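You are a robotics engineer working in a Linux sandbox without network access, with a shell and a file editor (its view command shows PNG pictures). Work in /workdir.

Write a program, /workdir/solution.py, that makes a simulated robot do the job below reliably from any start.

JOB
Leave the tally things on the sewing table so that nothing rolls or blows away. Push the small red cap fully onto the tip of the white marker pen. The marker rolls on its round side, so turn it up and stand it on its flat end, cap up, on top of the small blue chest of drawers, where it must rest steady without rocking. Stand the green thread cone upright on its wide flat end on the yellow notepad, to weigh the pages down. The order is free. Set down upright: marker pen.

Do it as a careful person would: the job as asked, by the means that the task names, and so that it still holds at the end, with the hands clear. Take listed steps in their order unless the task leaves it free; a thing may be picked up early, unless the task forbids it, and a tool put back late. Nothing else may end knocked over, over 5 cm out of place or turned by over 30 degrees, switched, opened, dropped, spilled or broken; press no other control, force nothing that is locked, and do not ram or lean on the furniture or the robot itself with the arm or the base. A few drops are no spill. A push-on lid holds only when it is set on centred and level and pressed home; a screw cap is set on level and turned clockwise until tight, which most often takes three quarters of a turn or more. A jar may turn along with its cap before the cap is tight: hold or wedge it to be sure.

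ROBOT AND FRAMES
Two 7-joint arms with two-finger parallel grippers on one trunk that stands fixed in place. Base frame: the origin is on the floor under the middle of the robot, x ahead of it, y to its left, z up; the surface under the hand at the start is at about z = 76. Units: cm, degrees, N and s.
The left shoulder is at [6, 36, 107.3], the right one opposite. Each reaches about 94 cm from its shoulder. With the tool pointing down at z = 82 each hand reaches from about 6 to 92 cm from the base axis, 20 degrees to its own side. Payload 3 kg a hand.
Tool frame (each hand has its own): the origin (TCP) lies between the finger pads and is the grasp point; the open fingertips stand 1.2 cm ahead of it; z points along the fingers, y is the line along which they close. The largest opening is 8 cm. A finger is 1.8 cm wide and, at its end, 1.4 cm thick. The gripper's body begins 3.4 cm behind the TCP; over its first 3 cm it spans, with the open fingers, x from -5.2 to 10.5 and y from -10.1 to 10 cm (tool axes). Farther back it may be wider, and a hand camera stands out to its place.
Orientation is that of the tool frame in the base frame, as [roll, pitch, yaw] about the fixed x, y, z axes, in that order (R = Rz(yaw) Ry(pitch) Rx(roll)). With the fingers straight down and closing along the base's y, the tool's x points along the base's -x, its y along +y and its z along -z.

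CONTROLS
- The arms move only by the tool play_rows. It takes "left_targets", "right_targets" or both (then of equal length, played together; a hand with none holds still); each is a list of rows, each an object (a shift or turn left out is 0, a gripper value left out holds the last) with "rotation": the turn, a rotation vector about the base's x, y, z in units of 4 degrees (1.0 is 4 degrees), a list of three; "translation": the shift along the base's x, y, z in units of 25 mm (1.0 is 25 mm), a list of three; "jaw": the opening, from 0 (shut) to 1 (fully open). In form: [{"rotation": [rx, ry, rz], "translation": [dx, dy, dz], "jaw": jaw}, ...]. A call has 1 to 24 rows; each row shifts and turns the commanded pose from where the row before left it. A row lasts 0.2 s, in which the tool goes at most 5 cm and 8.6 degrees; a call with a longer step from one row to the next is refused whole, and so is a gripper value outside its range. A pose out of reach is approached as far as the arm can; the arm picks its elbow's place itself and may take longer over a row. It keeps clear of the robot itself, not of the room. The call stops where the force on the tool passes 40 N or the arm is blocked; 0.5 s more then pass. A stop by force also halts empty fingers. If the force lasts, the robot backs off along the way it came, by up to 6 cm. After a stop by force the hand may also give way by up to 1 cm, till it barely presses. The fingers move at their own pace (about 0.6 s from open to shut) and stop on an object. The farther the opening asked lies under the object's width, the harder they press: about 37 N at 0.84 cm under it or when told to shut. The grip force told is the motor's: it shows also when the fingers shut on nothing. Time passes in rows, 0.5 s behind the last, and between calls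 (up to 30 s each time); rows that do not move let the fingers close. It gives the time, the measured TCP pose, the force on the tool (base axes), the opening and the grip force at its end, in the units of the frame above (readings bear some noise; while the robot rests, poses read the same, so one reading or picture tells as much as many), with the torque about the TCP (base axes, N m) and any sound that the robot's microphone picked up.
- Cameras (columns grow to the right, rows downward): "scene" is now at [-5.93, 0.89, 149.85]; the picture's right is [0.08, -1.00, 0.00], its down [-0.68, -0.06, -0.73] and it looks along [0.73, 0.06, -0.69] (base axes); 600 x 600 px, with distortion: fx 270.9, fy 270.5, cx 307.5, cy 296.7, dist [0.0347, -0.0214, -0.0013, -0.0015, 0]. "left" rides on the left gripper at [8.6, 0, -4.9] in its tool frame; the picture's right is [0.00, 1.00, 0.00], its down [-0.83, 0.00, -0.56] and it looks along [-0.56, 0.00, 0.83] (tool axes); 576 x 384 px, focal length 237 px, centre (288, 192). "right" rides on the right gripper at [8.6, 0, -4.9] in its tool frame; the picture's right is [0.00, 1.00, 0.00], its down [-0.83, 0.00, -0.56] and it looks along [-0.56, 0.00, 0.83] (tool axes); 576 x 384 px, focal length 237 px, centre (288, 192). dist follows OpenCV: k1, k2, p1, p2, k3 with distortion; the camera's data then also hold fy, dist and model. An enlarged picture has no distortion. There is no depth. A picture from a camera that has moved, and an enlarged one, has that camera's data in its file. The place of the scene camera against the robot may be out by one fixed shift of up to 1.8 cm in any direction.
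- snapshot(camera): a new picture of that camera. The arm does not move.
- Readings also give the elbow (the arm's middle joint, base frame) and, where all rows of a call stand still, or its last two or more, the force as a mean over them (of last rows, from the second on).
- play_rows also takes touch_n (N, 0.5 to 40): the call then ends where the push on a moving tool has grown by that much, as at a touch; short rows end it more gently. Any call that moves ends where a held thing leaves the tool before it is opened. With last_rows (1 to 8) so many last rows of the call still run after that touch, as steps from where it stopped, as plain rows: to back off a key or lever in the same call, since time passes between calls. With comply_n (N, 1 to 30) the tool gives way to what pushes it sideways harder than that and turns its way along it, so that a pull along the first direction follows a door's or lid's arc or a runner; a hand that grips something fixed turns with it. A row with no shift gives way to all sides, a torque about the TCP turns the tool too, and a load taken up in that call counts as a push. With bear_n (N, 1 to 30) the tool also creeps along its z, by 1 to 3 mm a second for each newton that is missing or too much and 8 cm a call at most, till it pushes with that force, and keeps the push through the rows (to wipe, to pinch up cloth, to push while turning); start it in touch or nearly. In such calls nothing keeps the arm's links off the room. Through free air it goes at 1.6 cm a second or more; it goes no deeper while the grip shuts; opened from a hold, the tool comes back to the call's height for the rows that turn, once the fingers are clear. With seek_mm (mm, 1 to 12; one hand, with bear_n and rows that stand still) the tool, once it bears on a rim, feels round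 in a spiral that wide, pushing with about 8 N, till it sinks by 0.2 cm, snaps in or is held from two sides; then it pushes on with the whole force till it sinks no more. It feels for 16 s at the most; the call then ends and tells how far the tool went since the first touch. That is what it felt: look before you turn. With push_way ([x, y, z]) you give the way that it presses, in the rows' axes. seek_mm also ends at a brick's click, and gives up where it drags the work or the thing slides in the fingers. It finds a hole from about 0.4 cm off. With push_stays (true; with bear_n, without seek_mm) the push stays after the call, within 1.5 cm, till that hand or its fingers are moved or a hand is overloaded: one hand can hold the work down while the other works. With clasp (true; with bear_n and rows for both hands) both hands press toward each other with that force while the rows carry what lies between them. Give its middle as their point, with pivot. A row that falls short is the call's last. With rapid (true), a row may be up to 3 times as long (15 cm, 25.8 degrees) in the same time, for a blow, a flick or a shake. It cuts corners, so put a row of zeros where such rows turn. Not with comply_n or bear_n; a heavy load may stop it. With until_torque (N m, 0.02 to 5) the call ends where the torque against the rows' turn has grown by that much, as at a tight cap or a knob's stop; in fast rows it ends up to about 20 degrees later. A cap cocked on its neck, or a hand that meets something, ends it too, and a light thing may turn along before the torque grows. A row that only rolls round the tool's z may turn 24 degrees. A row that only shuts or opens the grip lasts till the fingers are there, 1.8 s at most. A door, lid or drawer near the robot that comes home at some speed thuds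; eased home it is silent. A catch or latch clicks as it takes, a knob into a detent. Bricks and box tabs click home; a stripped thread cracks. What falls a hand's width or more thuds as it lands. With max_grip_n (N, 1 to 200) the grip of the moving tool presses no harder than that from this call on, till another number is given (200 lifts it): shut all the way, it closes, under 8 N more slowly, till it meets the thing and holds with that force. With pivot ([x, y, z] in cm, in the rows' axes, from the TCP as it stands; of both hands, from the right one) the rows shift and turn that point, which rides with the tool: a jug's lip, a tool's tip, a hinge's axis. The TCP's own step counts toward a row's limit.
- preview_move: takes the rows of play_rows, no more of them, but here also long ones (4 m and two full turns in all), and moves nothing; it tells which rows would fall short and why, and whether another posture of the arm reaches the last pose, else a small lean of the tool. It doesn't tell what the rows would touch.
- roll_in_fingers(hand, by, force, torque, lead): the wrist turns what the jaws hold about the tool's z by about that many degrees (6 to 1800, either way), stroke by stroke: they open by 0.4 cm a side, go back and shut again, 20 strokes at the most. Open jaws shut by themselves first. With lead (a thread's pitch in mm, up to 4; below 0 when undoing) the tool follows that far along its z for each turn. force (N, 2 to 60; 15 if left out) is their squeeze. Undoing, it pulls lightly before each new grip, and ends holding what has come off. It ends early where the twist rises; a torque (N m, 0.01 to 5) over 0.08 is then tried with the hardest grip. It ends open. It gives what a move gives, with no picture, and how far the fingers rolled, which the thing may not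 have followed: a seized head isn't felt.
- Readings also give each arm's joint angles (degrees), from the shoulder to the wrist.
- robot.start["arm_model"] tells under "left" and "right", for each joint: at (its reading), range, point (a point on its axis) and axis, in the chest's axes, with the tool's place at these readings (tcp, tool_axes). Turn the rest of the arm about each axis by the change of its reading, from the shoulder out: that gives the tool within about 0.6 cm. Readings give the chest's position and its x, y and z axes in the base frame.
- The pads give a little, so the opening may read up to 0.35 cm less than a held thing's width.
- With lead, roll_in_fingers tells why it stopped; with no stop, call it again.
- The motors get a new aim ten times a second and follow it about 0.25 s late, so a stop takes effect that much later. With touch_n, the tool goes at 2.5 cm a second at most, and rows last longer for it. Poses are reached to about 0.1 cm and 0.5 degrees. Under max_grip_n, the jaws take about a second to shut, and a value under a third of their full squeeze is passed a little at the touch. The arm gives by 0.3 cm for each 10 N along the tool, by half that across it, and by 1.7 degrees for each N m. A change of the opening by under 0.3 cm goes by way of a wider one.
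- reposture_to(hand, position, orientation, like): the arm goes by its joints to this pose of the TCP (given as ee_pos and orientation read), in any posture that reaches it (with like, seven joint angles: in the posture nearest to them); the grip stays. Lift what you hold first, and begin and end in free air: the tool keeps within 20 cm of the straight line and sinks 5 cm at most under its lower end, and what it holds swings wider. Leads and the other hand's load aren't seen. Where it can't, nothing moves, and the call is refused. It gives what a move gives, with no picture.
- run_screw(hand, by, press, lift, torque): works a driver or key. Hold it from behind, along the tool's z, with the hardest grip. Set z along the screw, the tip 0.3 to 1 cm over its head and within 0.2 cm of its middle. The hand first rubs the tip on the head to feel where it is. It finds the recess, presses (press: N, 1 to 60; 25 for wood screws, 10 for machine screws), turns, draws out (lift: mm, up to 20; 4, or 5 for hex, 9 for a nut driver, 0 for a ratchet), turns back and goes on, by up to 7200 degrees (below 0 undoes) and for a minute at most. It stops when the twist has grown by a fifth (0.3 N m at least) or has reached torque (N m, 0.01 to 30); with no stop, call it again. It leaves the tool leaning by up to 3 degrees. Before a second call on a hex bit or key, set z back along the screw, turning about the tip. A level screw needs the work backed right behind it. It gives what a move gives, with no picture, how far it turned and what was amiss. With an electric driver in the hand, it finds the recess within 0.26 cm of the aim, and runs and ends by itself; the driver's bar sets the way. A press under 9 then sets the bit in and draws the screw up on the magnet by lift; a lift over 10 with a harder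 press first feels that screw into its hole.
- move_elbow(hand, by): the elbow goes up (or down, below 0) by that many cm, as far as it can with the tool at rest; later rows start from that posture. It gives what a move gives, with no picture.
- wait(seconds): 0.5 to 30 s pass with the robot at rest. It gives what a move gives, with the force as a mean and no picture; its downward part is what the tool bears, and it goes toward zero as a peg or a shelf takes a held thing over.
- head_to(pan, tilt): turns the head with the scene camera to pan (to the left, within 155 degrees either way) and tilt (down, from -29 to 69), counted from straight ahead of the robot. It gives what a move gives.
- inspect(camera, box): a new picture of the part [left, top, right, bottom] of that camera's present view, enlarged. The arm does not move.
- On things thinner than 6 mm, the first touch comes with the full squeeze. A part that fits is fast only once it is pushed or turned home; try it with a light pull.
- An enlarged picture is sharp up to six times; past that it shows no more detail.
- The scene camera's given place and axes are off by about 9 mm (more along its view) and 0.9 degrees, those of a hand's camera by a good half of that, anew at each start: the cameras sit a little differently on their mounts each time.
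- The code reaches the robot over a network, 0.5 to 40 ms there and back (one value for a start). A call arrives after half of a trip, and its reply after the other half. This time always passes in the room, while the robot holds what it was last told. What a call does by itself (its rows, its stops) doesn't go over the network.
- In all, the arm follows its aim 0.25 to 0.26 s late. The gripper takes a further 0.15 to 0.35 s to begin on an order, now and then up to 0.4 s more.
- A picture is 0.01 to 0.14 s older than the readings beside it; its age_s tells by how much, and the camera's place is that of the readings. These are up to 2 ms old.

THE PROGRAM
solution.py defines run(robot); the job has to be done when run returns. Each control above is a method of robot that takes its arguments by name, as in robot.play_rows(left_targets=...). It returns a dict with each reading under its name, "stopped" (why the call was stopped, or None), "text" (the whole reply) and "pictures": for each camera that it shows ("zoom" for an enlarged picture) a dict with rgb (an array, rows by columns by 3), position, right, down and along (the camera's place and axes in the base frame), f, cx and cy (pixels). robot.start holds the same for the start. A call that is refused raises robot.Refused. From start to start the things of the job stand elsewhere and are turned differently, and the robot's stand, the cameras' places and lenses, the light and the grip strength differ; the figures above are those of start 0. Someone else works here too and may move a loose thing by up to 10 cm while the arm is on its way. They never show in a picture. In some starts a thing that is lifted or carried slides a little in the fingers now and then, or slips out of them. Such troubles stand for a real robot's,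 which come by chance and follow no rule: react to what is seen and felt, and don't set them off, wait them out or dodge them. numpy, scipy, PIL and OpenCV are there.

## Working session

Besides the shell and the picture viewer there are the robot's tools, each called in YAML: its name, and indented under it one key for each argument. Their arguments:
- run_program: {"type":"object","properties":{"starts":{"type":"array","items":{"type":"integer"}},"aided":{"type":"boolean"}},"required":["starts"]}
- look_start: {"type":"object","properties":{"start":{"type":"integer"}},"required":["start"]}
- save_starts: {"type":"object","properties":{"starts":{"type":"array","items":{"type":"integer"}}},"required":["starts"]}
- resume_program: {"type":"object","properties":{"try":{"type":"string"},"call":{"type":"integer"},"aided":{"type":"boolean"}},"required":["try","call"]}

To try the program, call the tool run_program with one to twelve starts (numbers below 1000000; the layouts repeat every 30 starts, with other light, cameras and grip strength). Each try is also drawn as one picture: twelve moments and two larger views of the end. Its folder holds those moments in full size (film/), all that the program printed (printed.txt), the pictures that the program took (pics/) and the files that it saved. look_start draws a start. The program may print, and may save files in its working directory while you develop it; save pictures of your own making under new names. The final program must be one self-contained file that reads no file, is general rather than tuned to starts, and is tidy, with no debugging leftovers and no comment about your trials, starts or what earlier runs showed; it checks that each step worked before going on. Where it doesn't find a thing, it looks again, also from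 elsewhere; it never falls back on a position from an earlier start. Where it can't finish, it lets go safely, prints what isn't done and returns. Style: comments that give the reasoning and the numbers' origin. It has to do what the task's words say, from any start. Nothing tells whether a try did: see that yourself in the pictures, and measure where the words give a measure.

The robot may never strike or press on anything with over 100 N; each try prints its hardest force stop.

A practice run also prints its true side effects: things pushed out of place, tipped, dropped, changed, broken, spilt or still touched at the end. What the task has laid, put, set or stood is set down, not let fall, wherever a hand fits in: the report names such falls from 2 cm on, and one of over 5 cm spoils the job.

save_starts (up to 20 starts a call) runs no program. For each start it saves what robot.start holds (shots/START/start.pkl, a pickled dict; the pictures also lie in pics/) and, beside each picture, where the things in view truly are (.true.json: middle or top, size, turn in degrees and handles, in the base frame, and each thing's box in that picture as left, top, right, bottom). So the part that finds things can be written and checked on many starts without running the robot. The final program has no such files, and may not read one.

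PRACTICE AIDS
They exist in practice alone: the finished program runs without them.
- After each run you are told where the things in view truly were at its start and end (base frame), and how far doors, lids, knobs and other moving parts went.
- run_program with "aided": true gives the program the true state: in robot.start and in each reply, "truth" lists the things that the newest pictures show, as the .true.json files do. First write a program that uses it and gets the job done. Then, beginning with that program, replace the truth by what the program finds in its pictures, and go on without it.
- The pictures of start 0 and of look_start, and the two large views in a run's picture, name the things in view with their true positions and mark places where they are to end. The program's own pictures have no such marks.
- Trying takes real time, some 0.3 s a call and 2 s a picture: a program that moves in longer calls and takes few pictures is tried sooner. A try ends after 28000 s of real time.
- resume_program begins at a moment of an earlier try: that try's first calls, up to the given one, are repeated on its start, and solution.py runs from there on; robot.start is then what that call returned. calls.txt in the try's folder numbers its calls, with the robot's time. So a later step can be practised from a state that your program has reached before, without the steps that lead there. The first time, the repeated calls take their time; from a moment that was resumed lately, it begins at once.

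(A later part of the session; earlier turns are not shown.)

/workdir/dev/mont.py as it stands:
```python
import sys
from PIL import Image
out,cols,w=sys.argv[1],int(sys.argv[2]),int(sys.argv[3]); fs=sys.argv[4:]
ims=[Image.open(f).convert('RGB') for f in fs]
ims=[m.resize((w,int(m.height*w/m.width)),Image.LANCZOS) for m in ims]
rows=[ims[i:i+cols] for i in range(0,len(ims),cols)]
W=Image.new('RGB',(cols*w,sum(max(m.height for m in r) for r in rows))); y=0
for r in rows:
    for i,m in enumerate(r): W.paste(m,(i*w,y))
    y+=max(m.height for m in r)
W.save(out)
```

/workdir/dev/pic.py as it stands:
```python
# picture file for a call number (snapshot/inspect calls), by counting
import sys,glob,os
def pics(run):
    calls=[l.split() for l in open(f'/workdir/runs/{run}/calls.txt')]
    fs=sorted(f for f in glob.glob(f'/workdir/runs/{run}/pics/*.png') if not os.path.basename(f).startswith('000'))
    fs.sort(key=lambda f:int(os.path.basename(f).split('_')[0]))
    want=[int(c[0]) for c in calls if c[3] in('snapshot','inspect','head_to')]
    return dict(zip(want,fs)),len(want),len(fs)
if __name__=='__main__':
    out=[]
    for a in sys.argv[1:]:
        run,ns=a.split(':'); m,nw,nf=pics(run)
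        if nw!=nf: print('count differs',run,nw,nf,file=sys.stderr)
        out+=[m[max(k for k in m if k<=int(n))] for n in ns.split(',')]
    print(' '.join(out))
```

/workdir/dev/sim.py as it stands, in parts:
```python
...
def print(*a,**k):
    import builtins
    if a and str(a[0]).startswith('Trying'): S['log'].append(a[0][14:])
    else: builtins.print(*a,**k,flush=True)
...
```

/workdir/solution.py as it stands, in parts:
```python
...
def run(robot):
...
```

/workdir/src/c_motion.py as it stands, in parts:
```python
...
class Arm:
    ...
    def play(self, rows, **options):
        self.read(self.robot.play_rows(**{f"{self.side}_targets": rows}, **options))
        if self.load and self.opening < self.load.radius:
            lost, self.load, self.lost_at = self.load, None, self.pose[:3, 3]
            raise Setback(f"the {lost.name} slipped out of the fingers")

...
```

run_program:
  starts: [1005,1038,1070,1101,1134,1165,1196,1227,1259]

```text
start 1005: the program ran to its end; ended at 278 s after 225 calls; force stops 0; side effects: none; picture: runs/045_start1005/film.png
truly, at the start (base frame, cm): marker pen middle [66.9, 35.9, 76.9], turned 124.0 degrees; small parts chest middle [86.1, 26.6, 82.1], turned -106.0 degrees; green thread cone middle [62.0, -15.0, 82.0], turned 180.0 degrees; tally pad middle [81.4, -15.7, 76.4], turned 162.0 degrees; marker cap middle [63.0, 24.8, 78.3], turned 180.0 degrees; red thread cone middle [78.5, 1.0, 89.0], turned 180.0 degrees; upper parts drawer middle [85.9, 25.9, 83.7], slid to 0.0 (shut 0.0, open 11.0); lower parts drawer middle [85.9, 25.9, 77.9], slid to 0.0 (shut 0.0, open 11.0); handwheel middle [93.3, 24.5, 96.2], turned to 0.0 degrees (shut 0.0, open 360.0)
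truly, at the end (base frame, cm): marker pen middle [83.3, 25.7, 94.3], turned -87.0 degrees; small parts chest middle [86.1, 26.6, 82.1], turned -106.0 degrees; green thread cone middle [82.1, -14.4, 82.8], turned -141.0 degrees; tally pad middle [81.4, -15.7, 76.4], turned 162.0 degrees
truly, parts that move: upper parts drawer slides from 0 (shut) to 110 (open) mm: 0 at the start, 0 to 0 on the way, 0 at the end; lower parts drawer slides from 0 (shut) to 110 (open) mm: 0 at the start, 0 to 0 on the way, 0 at the end; handwheel turns from 0 (shut) to 360 (open) degrees: 0 at the start, 0 to 0 on the way, 0 at the end; bobbin winder latch turns from -35 (shut) to 10 (open) degrees: -35 at the start, -35 to -35 on the way, -35 at the end; reverse lever turns from 0 (shut) to 25 (open) degrees: -0 at the start, -0 to -0 on the way, -0 at the end; stitch length dial turns from -105 (shut) to 105 (open) degrees: -15 at the start, -15 to -15 on the way, -15 at the end; speed dial turns from -90 (shut) to 90 (open) degrees: 0 at the start, 0 to 0 on the way, 0 at the end; bobbin winder spindle turns from 0 (shut) to 360 (open) degrees: 0 at the start, 0 to 0 on the way, 0 at the end
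Trying again: the views of the cone disagree
Trying again: the right arm met something on its way
Trying again: the cone did not touch down where it should
Trying again: the cone did not touch down where it should
Done.

start 1038: the program ran to its end; ended at 231 s after 178 calls; force stops 0; side effects: none; picture: runs/045_start1038/film.png
truly, at the start (base frame, cm): marker pen middle [61.8, 30.9, 76.9], turned 124.0 degrees; small parts chest middle [81.8, 18.2, 82.1], turned -87.0 degrees; green thread cone middle [59.0, -28.0, 82.0], turned 91.0 degrees; tally pad middle [79.0, -21.3, 76.4], turned 1.0 degrees; red thread cone middle [73.5, -4.0, 89.0], turned -180.0 degrees; marker cap middle [58.0, 19.8, 78.3], turned -180.0 degrees; upper parts drawer middle [81.8, 17.5, 83.7], slid to 0.0 (shut 0.0, open 11.0); handwheel middle [88.3, 19.5, 96.2], turned to 0.0 degrees (shut 0.0, open 360.0); lower parts drawer middle [81.8, 17.5, 77.9], slid to 0.0 (shut 0.0, open 11.0)
truly, at the end (base frame, cm): marker pen middle [79.5, 20.0, 94.3], turned -95.0 degrees; small parts chest middle [81.8, 18.2, 82.1], turned -87.0 degrees; green thread cone middle [79.5, -22.3, 82.8], turned 92.0 degrees; tally pad middle [79.0, -21.3, 76.4], turned 1.0 degrees
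truly, parts that move: upper parts drawer slides from 0 (shut) to 110 (open) mm: 0 at the start, 0 to 0 on the way, 0 at the end; handwheel turns from 0 (shut) to 360 (open) degrees: 0 at the start, 0 to 0 on the way, 0 at the end; lower parts drawer slides from 0 (shut) to 110 (open) mm: 0 at the start, 0 to 0 on the way, 0 at the end; bobbin winder latch turns from -35 (shut) to 10 (open) degrees: -35 at the start, -35 to -35 on the way, -35 at the end; stitch length dial turns from -105 (shut) to 105 (open) degrees: -15 at the start, -15 to -15 on the way, -15 at the end; reverse lever turns from 0 (shut) to 25 (open) degrees: -0 at the start, -0 to -0 on the way, -0 at the end; speed dial turns from -90 (shut) to 90 (open) degrees: 0 at the start, 0 to 0 on the way, 0 at the end; bobbin winder spindle turns from 0 (shut) to 360 (open) degrees: 0 at the start, 0 to 0 on the way, 0 at the end
Trying again: the cone has moved
Done.

start 1070: the program ran to its end; ended at 230 s after 160 calls; force stops 0; side effects: none; picture: runs/045_start1070/film.png
truly, at the start (base frame, cm): marker pen middle [61.9, 35.9, 76.9], turned 124.0 degrees; small parts chest middle [79.1, 14.9, 82.1], turned 84.0 degrees; green thread cone middle [56.1, -12.8, 82.0], turned -30.0 degrees; tally pad middle [92.0, -22.2, 76.4], turned -85.0 degrees; marker cap middle [58.0, 24.8, 78.3], turned 180.0 degrees; red thread cone middle [73.5, 1.0, 89.0], turned 180.0 degrees; upper parts drawer middle [79.2, 15.6, 83.7], slid to 0.0 (shut 0.0, open 11.0); handwheel middle [88.3, 24.5, 96.2], turned to 0.0 degrees (shut 0.0, open 360.0); bobbin winder latch middle [93.3, 21.9, 102.0], turned to -35.0 degrees (shut -35.0, open 10.0); lower parts drawer middle [79.2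, 15.6, 77.9], slid to 0.0 (shut 0.0, open 11.0)
truly, at the end (base frame, cm): marker pen middle [78.0, 16.0, 94.3], turned -80.0 degrees; small parts chest middle [79.1, 14.9, 82.1], turned 84.0 degrees; green thread cone middle [91.2, -22.3, 82.8], turned -14.0 degrees; tally pad middle [92.0, -22.2, 76.4], turned -85.0 degrees
truly, parts that move: upper parts drawer slides from 0 (shut) to 110 (open) mm: 0 at the start, 0 to 0 on the way, 0 at the end; handwheel turns from 0 (shut) to 360 (open) degrees: 0 at the start, 0 to 0 on the way, 0 at the end; bobbin winder latch turns from -35 (shut) to 10 (open) degrees: -35 at the start, -35 to -35 on the way, -35 at the end; lower parts drawer slides from 0 (shut) to 110 (open) mm: 0 at the start, 0 to 0 on the way, 0 at the end; stitch length dial turns from -105 (shut) to 105 (open) degrees: -15 at the start, -15 to -15 on the way, -15 at the end; reverse lever turns from 0 (shut) to 25 (open) degrees: -0 at the start, -0 to -0 on the way, -0 at the end; bobbin winder spindle turns from 0 (shut) to 360 (open) degrees: 0 at the start, 0 to 0 on the way, 0 at the end; needle lamp switch turns from -40 (shut) to 40 (open) degrees: -40 at the start, -40 to -40 on the way, -40 at the end
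Done.

start 1101: the program ran to its end; ended at 219 s after 161 calls; force stops 0; side effects: none; picture: runs/045_start1101/film.png
truly, at the start (base frame, cm): marker pen middle [61.9, 30.9, 76.9], turned 124.0 degrees; small parts chest middle [79.3, 12.4, 82.1], turned 120.0 degrees; green thread cone middle [59.4, -34.6, 82.0], turned -171.0 degrees; tally pad middle [81.4, -25.8, 76.4], turned -86.0 degrees; marker cap middle [58.0, 19.8, 78.3], turned 180.0 degrees; red thread cone middle [73.5, -4.0, 89.0], turned 180.0 degrees; upper parts drawer middle [78.9, 13.0, 83.7], slid to 0.0 (shut 0.0, open 11.0); lower parts drawer middle [78.9, 13.0, 77.9], slid to 0.0 (shut 0.0, open 11.0); handwheel middle [88.3, 19.5, 96.2], turned to 0.0 degrees (shut 0.0, open 360.0)
truly, at the end (base frame, cm): marker pen middle [79.1, 12.6, 94.3], turned -74.0 degrees; small parts chest middle [79.3, 12.4, 82.1], turned 120.0 degrees; green thread cone middle [80.7, -25.8, 82.8], turned -116.0 degrees; tally pad middle [81.4, -25.8, 76.4], turned -86.0 degrees
truly, parts that move: upper parts drawer slides from 0 (shut) to 110 (open) mm: 0 at the start, 0 to 0 on the way, 0 at the end; lower parts drawer slides from 0 (shut) to 110 (open) mm: 0 at the start, 0 to 0 on the way, 0 at the end; handwheel turns from 0 (shut) to 360 (open) degrees: 0 at the start, 0 to 0 on the way, 0 at the end; bobbin winder latch turns from -35 (shut) to 10 (open) degrees: -35 at the start, -35 to -35 on the way, -35 at the end; reverse lever turns from 0 (shut) to 25 (open) degrees: -0 at the start, -0 to -0 on the way, -0 at the end; stitch length dial turns from -105 (shut) to 105 (open) degrees: -15 at the start, -15 to -15 on the way, -15 at the end; bobbin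 winder spindle turns from 0 (shut) to 360 (open) degrees: 0 at the start, 0 to 0 on the way, 0 at the end; needle lamp switch turns from -40 (shut) to 40 (open) degrees: -40 at the start, -40 to -40 on the way, -40 at the end
Done.

start 1134: the program ran to its end; ended at 261 s after 186 calls; force stops 0; side effects: none; picture: runs/045_start1134/film.png
truly, at the start (base frame, cm): marker pen middle [61.9, 30.9, 76.9], turned 124.0 degrees; small parts chest middle [81.3, 24.4, 82.1], turned 153.0 degrees; green thread cone middle [57.0, -34.8, 82.0], turned -105.0 degrees; tally pad middle [77.0, -24.8, 76.4], turned -16.0 degrees; red thread cone middle [73.5, -4.0, 89.0], turned 180.0 degrees; marker cap middle [58.0, 19.8, 78.3], turned 180.0 degrees; upper parts drawer middle [80.7, 24.7, 83.7], slid to 0.0 (shut 0.0, open 11.0); handwheel middle [88.3, 19.5, 96.2], turned to 0.0 degrees (shut 0.0, open 360.0); lower parts drawer middle [80.7, 24.7, 77.9], slid to 0.0 (shut 0.0, open 11.0); speed dial middle [93.9, 23.5, 103.7], turned to 0.0 degrees (shut -90.0, open 90.0); bobbin winder latch middle [93.3, 16.9, 102.0], turned to -35.0 degrees (shut -35.0, open 10.0)
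truly, at the end (base frame, cm): marker pen middle [79.9, 24.9, 94.3], turned -87.0 degrees; small parts chest middle [81.3, 24.4, 82.1], turned 153.0 degrees; green thread cone middle [76.9, -25.8, 82.8], turned -117.0 degrees; tally pad middle [77.0, -24.8, 76.4], turned -16.0 degrees
truly, parts that move: upper parts drawer slides from 0 (shut) to 110 (open) mm: 0 at the start, 0 to 0 on the way, 0 at the end; handwheel turns from 0 (shut) to 360 (open) degrees: 0 at the start, 0 to 0 on the way, 0 at the end; lower parts drawer slides from 0 (shut) to 110 (open) mm: 0 at the start, 0 to 0 on the way, 0 at the end; speed dial turns from -90 (shut) to 90 (open) degrees: 0 at the start, 0 to 0 on the way, 0 at the end; bobbin winder latch turns from -35 (shut) to 10 (open) degrees: -35 at the start, -35 to -35 on the way, -35 at the end; stitch length dial turns from -105 (shut) to 105 (open) degrees: -15 at the start, -15 to -15 on the way, -15 at the end; reverse lever turns from 0 (shut) to 25 (open) degrees: -0 at the start, -0 to -0 on the way, -0 at the end; needle lamp switch turns from -40 (shut) to 40 (open) degrees: -40 at the start, -40 to -40 on the way, -40 at the end
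Trying again: the cone slipped out of the fingers
Done.

start 1165: the program ran to its end; ended at 220 s after 160 calls; force stops 0; side effects: none; picture: runs/045_start1165/film.png
truly, at the start (base frame, cm): marker pen middle [66.8, 30.9, 76.9], turned 124.0 degrees; small parts chest middle [85.1, 29.2, 82.1], turned -170.0 degrees; green thread cone middle [62.2, -28.8, 82.0], turned -103.0 degrees; tally pad middle [83.0, -26.0, 76.4], turned -90.0 degrees; marker cap middle [63.0, 19.8, 78.3], turned -180.0 degrees; red thread cone middle [78.5, -4.0, 89.0], turned -180.0 degrees; upper parts drawer middle [84.4, 29.1, 83.7], slid to 0.0 (shut 0.0, open 11.0); lower parts drawer middle [84.4, 29.1, 77.9], slid to 0.0 (shut 0.0, open 11.0); handwheel middle [93.3, 19.5, 96.2], turned to 0.0 degrees (shut 0.0, open 360.0)
truly, at the end (base frame, cm): marker pen middle [84.7, 29.2, 94.3], turned -67.0 degrees; small parts chest middle [85.1, 29.2, 82.1], turned -170.0 degrees; green thread cone middle [82.1, -25.7, 82.8], turned -103.0 degrees; tally pad middle [83.0, -26.0, 76.4], turned -90.0 degrees
truly, parts that move: upper parts drawer slides from 0 (shut) to 110 (open) mm: 0 at the start, 0 to 0 on the way, 0 at the end; lower parts drawer slides from 0 (shut) to 110 (open) mm: 0 at the start, 0 to 0 on the way, 0 at the end; handwheel turns from 0 (shut) to 360 (open) degrees: 0 at the start, 0 to 0 on the way, 0 at the end; reverse lever turns from 0 (shut) to 25 (open) degrees: -0 at the start, -0 to -0 on the way, -0 at the end; stitch length dial turns from -105 (shut) to 105 (open) degrees: -15 at the start, -15 to -15 on the way, -15 at the end; speed dial turns from -90 (shut) to 90 (open) degrees: 0 at the start,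 0 to 0 on the way, 0 at the end; bobbin winder latch turns from -35 (shut) to 10 (open) degrees: -35 at the start, -35 to -35 on the way, -35 at the end; bobbin winder spindle turns from 0 (shut) to 360 (open) degrees: 0 at the start, 0 to 0 on the way, 0 at the end
Done.

start 1196: the program ran to its end; ended at 228 s after 163 calls; force stops 0; side effects: none; picture: runs/045_start1196/film.png
truly, at the start (base frame, cm): marker pen middle [66.8, 35.9, 76.9], turned 124.0 degrees; small parts chest middle [83.5, 15.7, 82.1], turned 98.0 degrees; green thread cone middle [61.6, -9.2, 82.0], turned 38.0 degrees; tally pad middle [82.2, -23.4, 76.4], turned -174.0 degrees; marker cap middle [63.0, 24.8, 78.3], turned -180.0 degrees; upper parts drawer middle [83.4, 16.4, 83.7], slid to 0.0 (shut 0.0, open 11.0); red thread cone middle [78.5, 1.0, 89.0], turned -180.0 degrees; handwheel middle [93.3, 24.5, 96.2], turned to 0.0 degrees (shut 0.0, open 360.0); lower parts drawer middle [83.4, 16.4, 77.9], slid to 0.0 (shut 0.0, open 11.0); bobbin winder latch middle [98.3, 21.9, 102.0], turned to -35.0 degrees (shut -35.0, open 10.0)
truly, at the end (base frame, cm): marker pen middle [83.6, 15.8, 94.3], turned -70.0 degrees; small parts chest middle [83.5, 15.7, 82.1], turned 98.0 degrees; green thread cone middle [82.6, -22.3, 82.8], turned 21.0 degrees; tally pad middle [82.2, -23.4, 76.4], turned -173.0 degrees
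truly, parts that move: upper parts drawer slides from 0 (shut) to 110 (open) mm: 0 at the start, 0 to 0 on the way, 0 at the end; handwheel turns from 0 (shut) to 360 (open) degrees: 0 at the start, 0 to 0 on the way, 0 at the end; lower parts drawer slides from 0 (shut) to 110 (open) mm: 0 at the start, 0 to 0 on the way, 0 at the end; bobbin winder latch turns from -35 (shut) to 10 (open) degrees: -35 at the start, -35 to -35 on the way, -35 at the end; stitch length dial turns from -105 (shut) to 105 (open) degrees: -15 at the start, -15 to -15 on the way, -15 at the end; reverse lever turns from 0 (shut) to 25 (open) degrees: -0 at the start, -0 to -0 on the way, -0 at the end; needle lamp switch turns from -40 (shut) to 40 (open) degrees: -40 at the start, -40 to -40 on the way, -40 at the end; speed dial turns from -90 (shut) to 90 (open) degrees: 0 at the start, 0 to 0 on the way, 0 at the end
Done.

start 1227: the program ran to its end; ended at 216 s after 164 calls; force stops 0; side effects: none; picture: runs/045_start1227/film.png
truly, at the start (base frame, cm): marker pen middle [61.8, 30.9, 76.9], turned 124.0 degrees; small parts chest middle [78.4, 25.6, 82.1], turned -90.0 degrees; green thread cone middle [62.3, -14.0, 82.0], turned -25.0 degrees; tally pad middle [79.9, -20.4, 76.4], turned 3.0 degrees; red thread cone middle [73.5, -4.0, 89.0], turned -180.0 degrees; marker cap middle [58.0, 19.8, 78.3], turned -180.0 degrees; upper parts drawer middle [78.4, 24.9, 83.7], slid to 0.0 (shut 0.0, open 11.0); spare presser foot middle [75.2, 23.6, 78.1], turned -90.0 degrees; lower parts drawer middle [78.4, 24.9, 77.9], slid to 0.0 (shut 0.0, open 11.0); handwheel middle [88.3, 19.5, 96.2], turned to 0.0 degrees (shut 0.0, open 360.0)
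truly, at the end (base frame, cm): marker pen middle [78.2, 25.8, 94.3], turned -112.0 degrees; small parts chest middle [78.4, 25.6, 82.1], turned -90.0 degrees; green thread cone middle [80.2, -21.6, 82.8], turned -17.0 degrees; tally pad middle [79.9, -20.4, 76.4], turned 3.0 degrees
truly, parts that move: upper parts drawer slides from 0 (shut) to 110 (open) mm: 0 at the start, 0 to 0 on the way, 0 at the end; lower parts drawer slides from 0 (shut) to 110 (open) mm: 0 at the start, 0 to 0 on the way, 0 at the end; handwheel turns from 0 (shut) to 360 (open) degrees: 0 at the start, 0 to 0 on the way, 0 at the end; bobbin winder latch turns from -35 (shut) to 10 (open) degrees: -35 at the start, -35 to -35 on the way, -35 at the end; stitch length dial turns from -105 (shut) to 105 (open) degrees: -15 at the start, -15 to -15 on the way, -15 at the end; reverse lever turns from 0 (shut) to 25 (open) degrees: -0 at the start, -0 to -0 on the way, -0 at the end; speed dial turns from -90 (shut) to 90 (open) degrees: 0 at the start, 0 to 0 on the way, 0 at the end; bobbin winder spindle turns from 0 (shut) to 360 (open) degrees: 0 at the start, 0 to 0 on the way, 0 at the end
Done.

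start 1259: the program ran to its end; ended at 223 s after 160 calls; force stops 0; side effects: none; picture: runs/045_start1259/film.png
truly, at the start (base frame, cm): marker pen middle [61.9, 25.9, 76.9], turned 124.0 degrees; small parts chest middle [80.5, 18.0, 82.1], turned -85.0 degrees; green thread cone middle [57.0, -36.2, 82.0], turned 29.0 degrees; tally pad middle [89.4, -31.9, 76.4], turned -6.0 degrees; marker cap middle [58.0, 14.8, 78.3], turned 180.0 degrees; upper parts drawer middle [80.6, 17.2, 83.7], slid to 0.0 (shut 0.0, open 11.0); red thread cone middle [73.5, -9.0, 89.0], turned 180.0 degrees; handwheel middle [88.3, 14.5, 96.2], turned to 0.0 degrees (shut 0.0, open 360.0); lower parts drawer middle [80.6, 17.2, 77.9], slid to 0.0 (shut 0.0, open 11.0); stitch length dial middle [96.5, 20.6, 92.8], turned to -15.0 degrees (shut -105.0, open 105.0); reverse lever middle [96.3, 21.0, 86.8], turned to -0.0 degrees (shut 0.0, open 25.0)
truly, at the end (base frame, cm): marker pen middle [79.2, 19.0, 94.3], turned -93.0 degrees; small parts chest middle [80.5, 18.0, 82.1], turned -85.0 degrees; green thread cone middle [89.6, -32.9, 82.8], turned 38.0 degrees; tally pad middle [89.4, -31.9, 76.4], turned -6.0 degrees
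truly, parts that move: upper parts drawer slides from 0 (shut) to 110 (open) mm: 0 at the start, 0 to 0 on the way, 0 at the end; handwheel turns from 0 (shut) to 360 (open) degrees: 0 at the start, 0 to 0 on the way, 0 at the end; lower parts drawer slides from 0 (shut) to 110 (open) mm: 0 at the start, 0 to 0 on the way, 0 at the end; stitch length dial turns from -105 (shut) to 105 (open) degrees: -15 at the start, -15 to -15 on the way, -15 at the end; reverse lever turns from 0 (shut) to 25 (open) degrees: -0 at the start, -0 to -0 on the way, -0 at the end; speed dial turns from -90 (shut) to 90 (open) degrees: 0 at the start, 0 to 0 on the way, 0 at the end; bobbin winder latch turns from -35 (shut) to 10 (open) degrees: -35 at the start, -35 to -35 on the way, -35 at the end; bobbin winder spindle turns from 0 (shut) to 360 (open) degrees: 0 at the start, 0 to 0 on the way, 0 at the end
Done.
```

```bash
cd /workdir && awk 'NR>=10 && NR<=125' runs/045_start1005/calls.txt | sed 's/play_rows/P/; s/snapshot/S/; s/inspect/I/; s/ s / /' | tr '\n' ';'; echo; python3 dev/mont.py /tmp/b.png 6 213 $(for d in runs/044_* runs/045_*; do ls $d/pics/*zoom.png | sort | tail -1; done); python3 - <<'E'
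import sys
sys.path.insert(0,'dev')
from pic import pics
m,a,b=pics('045_start1005'); print(a,b)
print([(k,v.split('/')[-1]) for k,v in m.items() if k<125 and 'zoom' not in v])
E
```

```text
10 14.0 S;11 14.0 I;12 16.4 P;13 16.4 S;14 16.5 I;15 18.6 P;16 18.6 S;17 18.6 I;18 20.9 P;19 20.9 S;20 21.0 I;21 24.8 P;22 25.6 P;23 27.7 P;24 27.7 S;25 28.1 I;26 30.8 P;27 30.8 S;28 30.9 I;29 33.1 P;30 33.1 S;31 33.2 I;32 35.4 P;33 35.4 S;34 35.5 I;35 37.5 P;36 37.5 S;37 37.5 I;38 40.2 P;39 40.2 S;40 40.3 I;41 42.0 P;42 42.0 S;43 42.1 I;44 46.2 P;45 46.2 S;46 46.2 I;47 47.1 P;48 47.1 S;49 47.2 I;50 50.2 P;51 52.3 P;52 52.3 S;53 54.2 P;54 54.2 S;55 56.3 P;56 56.3 S;57 61.4 P;58 62.9 P;59 64.9 P;60 64.9 S;61 72.2 P;62 72.2 S;63 72.4 S;64 73.5 P;65 73.5 S;66 75.0 P;67 76.2 P;68 77.7 P;69 79.7 P;70 79.7 S;71 81.6 P;72 81.6 S;73 81.8 S;74 82.8 P;75 82.9 S;76 84.4 P;77 85.6 P;78 87.2 P;79 88.3 P;80 90.6 P;81 93.2 P;82 94.3 P;83 95.1 P;84 97.7 P;85 97.7 S;86 97.8 I;87 99.5 P;88 99.5 S;89 99.6 I;90 103.0 P;91 103.0 S;92 103.0 I;93 104.0 P;94 104.0 S;95 104.0 I;96 107.1 P;97 108.8 P;98 108.8 S;99 110.7 P;100 110.7 S;101 112.9 P;102 112.9 S;103 115.0 P;104 115.0 S;105 115.3 S;106 116.5 P;107 116.5 S;108 118.1 P;109 119.6 P;110 120.5 P;111 122.6 P;112 122.6 S;113 122.7 I;114 126.3 P;115 128.9 P;116 128.9 S;117 128.9 I;118 131.0 P;119 131.0 S;120 131.1 I;121 133.1 P;122 133.1 S;123 133.2 I;124 135.3 P;125 135.3 S;
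114 114
[(1, '001_left.png'), (5, '005_right.png'), (10, '012_right.png'), (13, '015_right.png'), (16, '019_right.png'), (19, '022_right.png'), (24, '028_right.png'), (27, '032_right.png'), (30, '035_right.png'), (33, '038_right.png'), (36, '042_right.png'), (39, '045_right.png'), (42, '048_right.png'), (45, '052_right.png'), (48, '055_right.png'), (52, '060_right.png'), (54, '062_right.png'), (56, '064_right.png'), (60, '069_right.png'), (62, '072_right.png'), (63, '073_right.png'), (65, '075_right.png'), (70, '081_right.png'), (72, '083_right.png'), (73, '084_right.png'), (75, '087_right.png'), (85, '099_right.png'), (88, '103_right.png'), (91, '106_right.png'), (94, '109_right.png'), (98, '114_right.png'), (100, '116_right.png'), (102, '119_right.png'), (104, '121_right.png'), (105, '122_right.png'), (107, '124_right.png'), (112, '130_right.png'), (116, '135_left.png'), (119, '138_left.png'), (122, '142_left.png')]
```

View /tmp/b.png

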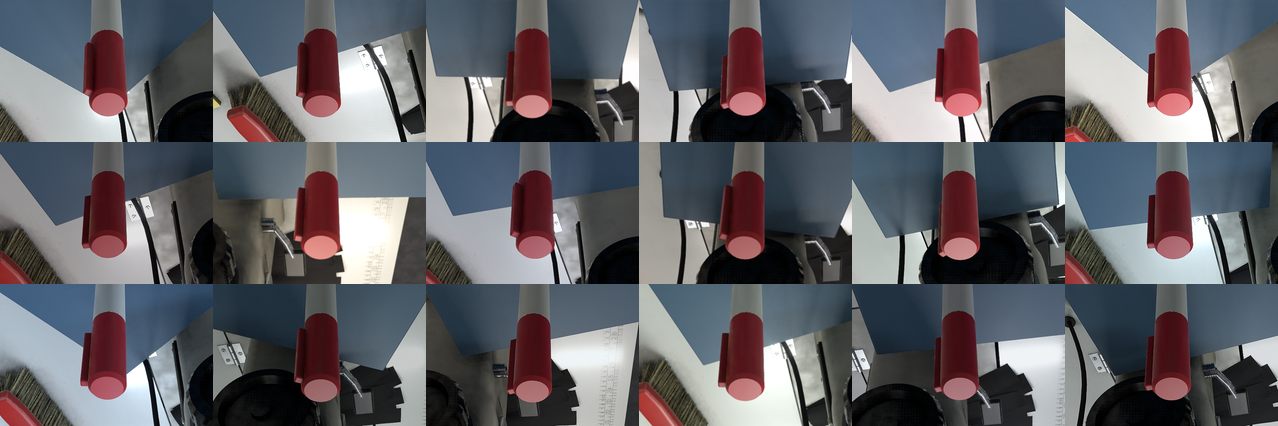

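```bash
cd /workdir && python3 dev/mont.py /tmp/a.png 4 320 $(python3 dev/pic.py 045_start1005:10,13,16,19,52,54,56,60,62,65,70,75,85,98,100,107)
```

```text
(no output)
```

View /tmp/a.png

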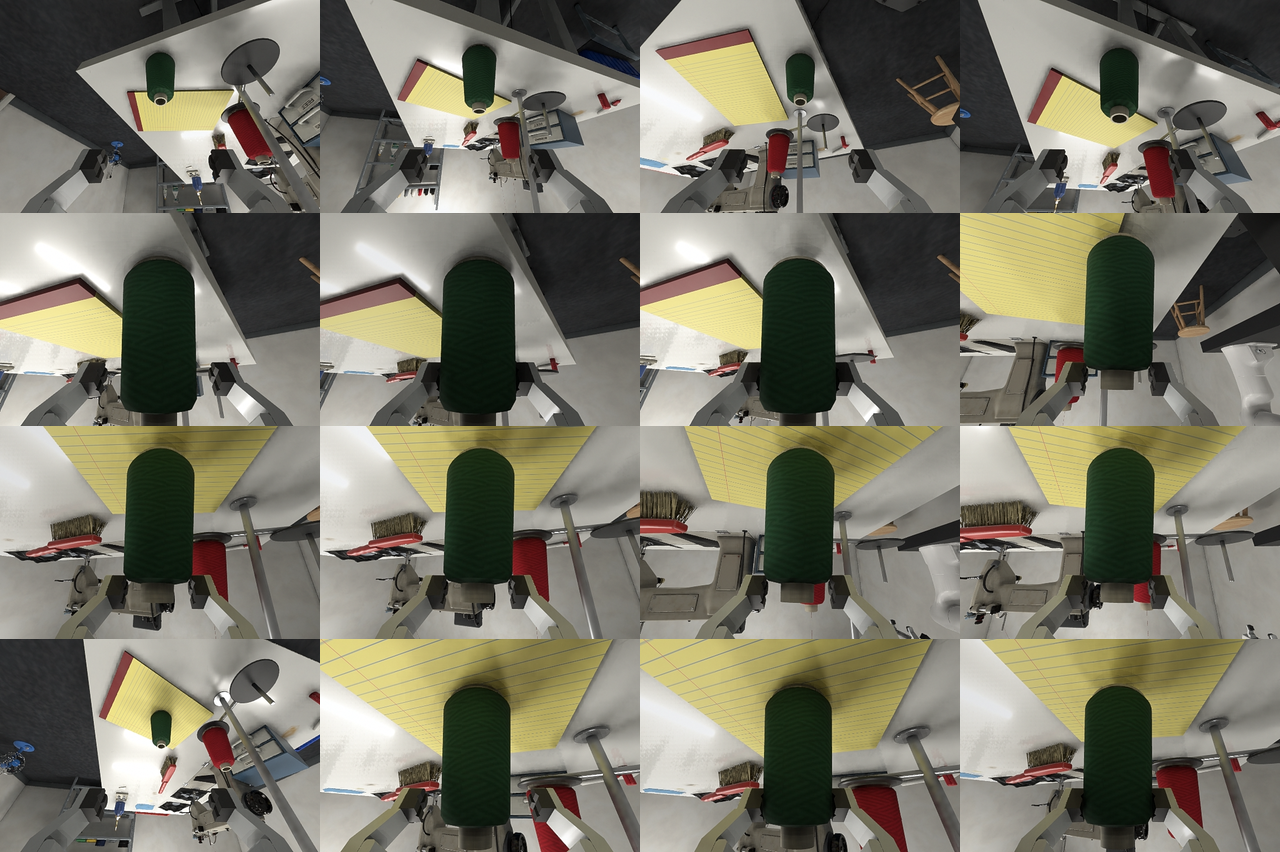

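```bash
cd /workdir && for d in runs/043_* runs/044_* runs/045_*; do cmp $d/solution.py solution.py; done; grep -n "open(\|pickle\|truth\|trace\|imwrite\|\.save\|TODO" solution.py; grep -n "print(" solution.py; cat runs/04[345]_*/printed.txt | sort | uniq -c | sort -rn; awk 'NR>=36 && NR<=66' runs/044_start783/calls.txt | sed 's/play_rows/P/; s/snapshot/S/; s/inspect/I/; s/ s / /' | tr '\n' ';'; python3 - <<'E'
import sys,subprocess
sys.path.insert(0,'dev')
from pic import pics
m,a,b=pics('044_start783')
fs=[v for k,v in m.items() if 36<=k<=66 and 'zoom' not in v][:12]
print([k for k,v in m.items() if v in fs])
subprocess.run(['python3','dev/mont.py','/tmp/a.png','4','300']+fs)
E
```

```text
1568:                print(f"Trying again: {trouble}")
1590:    print("Not done: " + "; ".join(undone) if undone else "Done.")
     30 Done.
      4 Trying again: the cone has moved
      3 Trying again: the right arm met something on its way
      2 Trying again: the views of the cone disagree
      2 Trying again: the marker slipped out of the fingers
      2 Trying again: the cone slipped out of the fingers
      2 Trying again: the cone did not touch down where it should
      1 Trying again: the left arm met something on its way
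      1 Trying again: the left arm finds no free way
      1 Trying again: the cap slipped out of the fingers
36 35.7 S;37 37.6 P;38 37.6 S;39 39.8 P;40 39.8 S;41 39.9 I;42 43.7 P;43 45.2 P;44 47.2 P;45 47.2 S;46 47.3 I;47 50.6 P;48 56.8 P;49 56.9 S;50 57.1 S;51 57.1 I;52 58.0 P;53 58.1 S;54 58.1 I;55 59.7 P;56 62.0 P;57 63.2 P;58 65.5 P;59 65.6 S;60 65.7 I;61 69.3 P;62 71.7 P;63 71.8 S;64 71.8 I;65 73.8 P;66 73.9 S;[36, 38, 40, 45, 49, 50, 53, 59, 63, 66]
```

View /tmp/a.png

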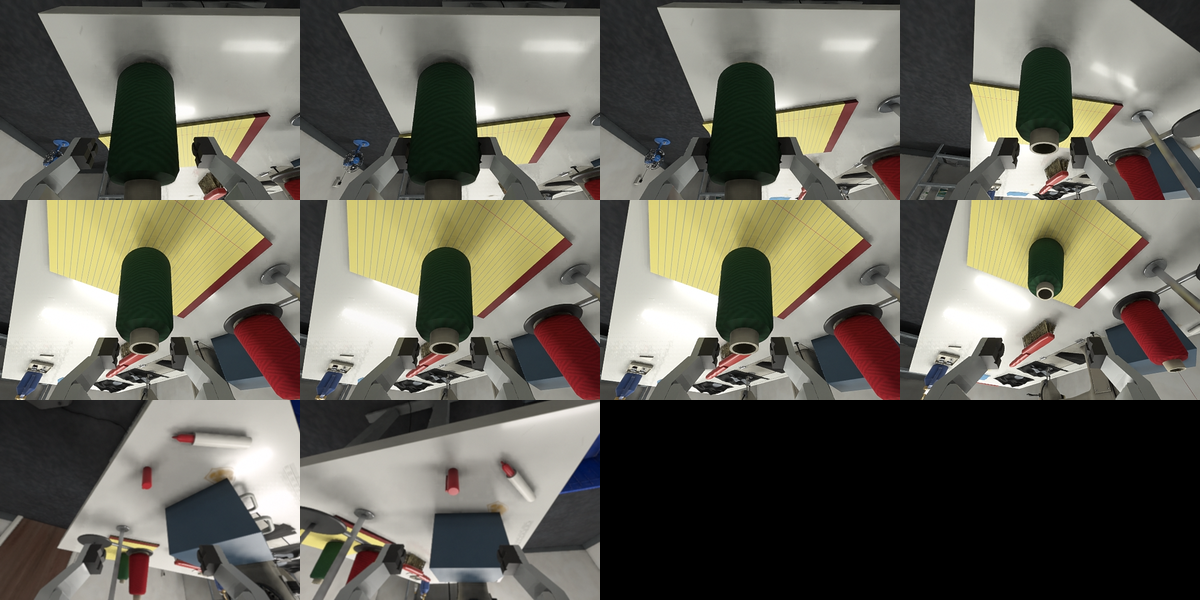

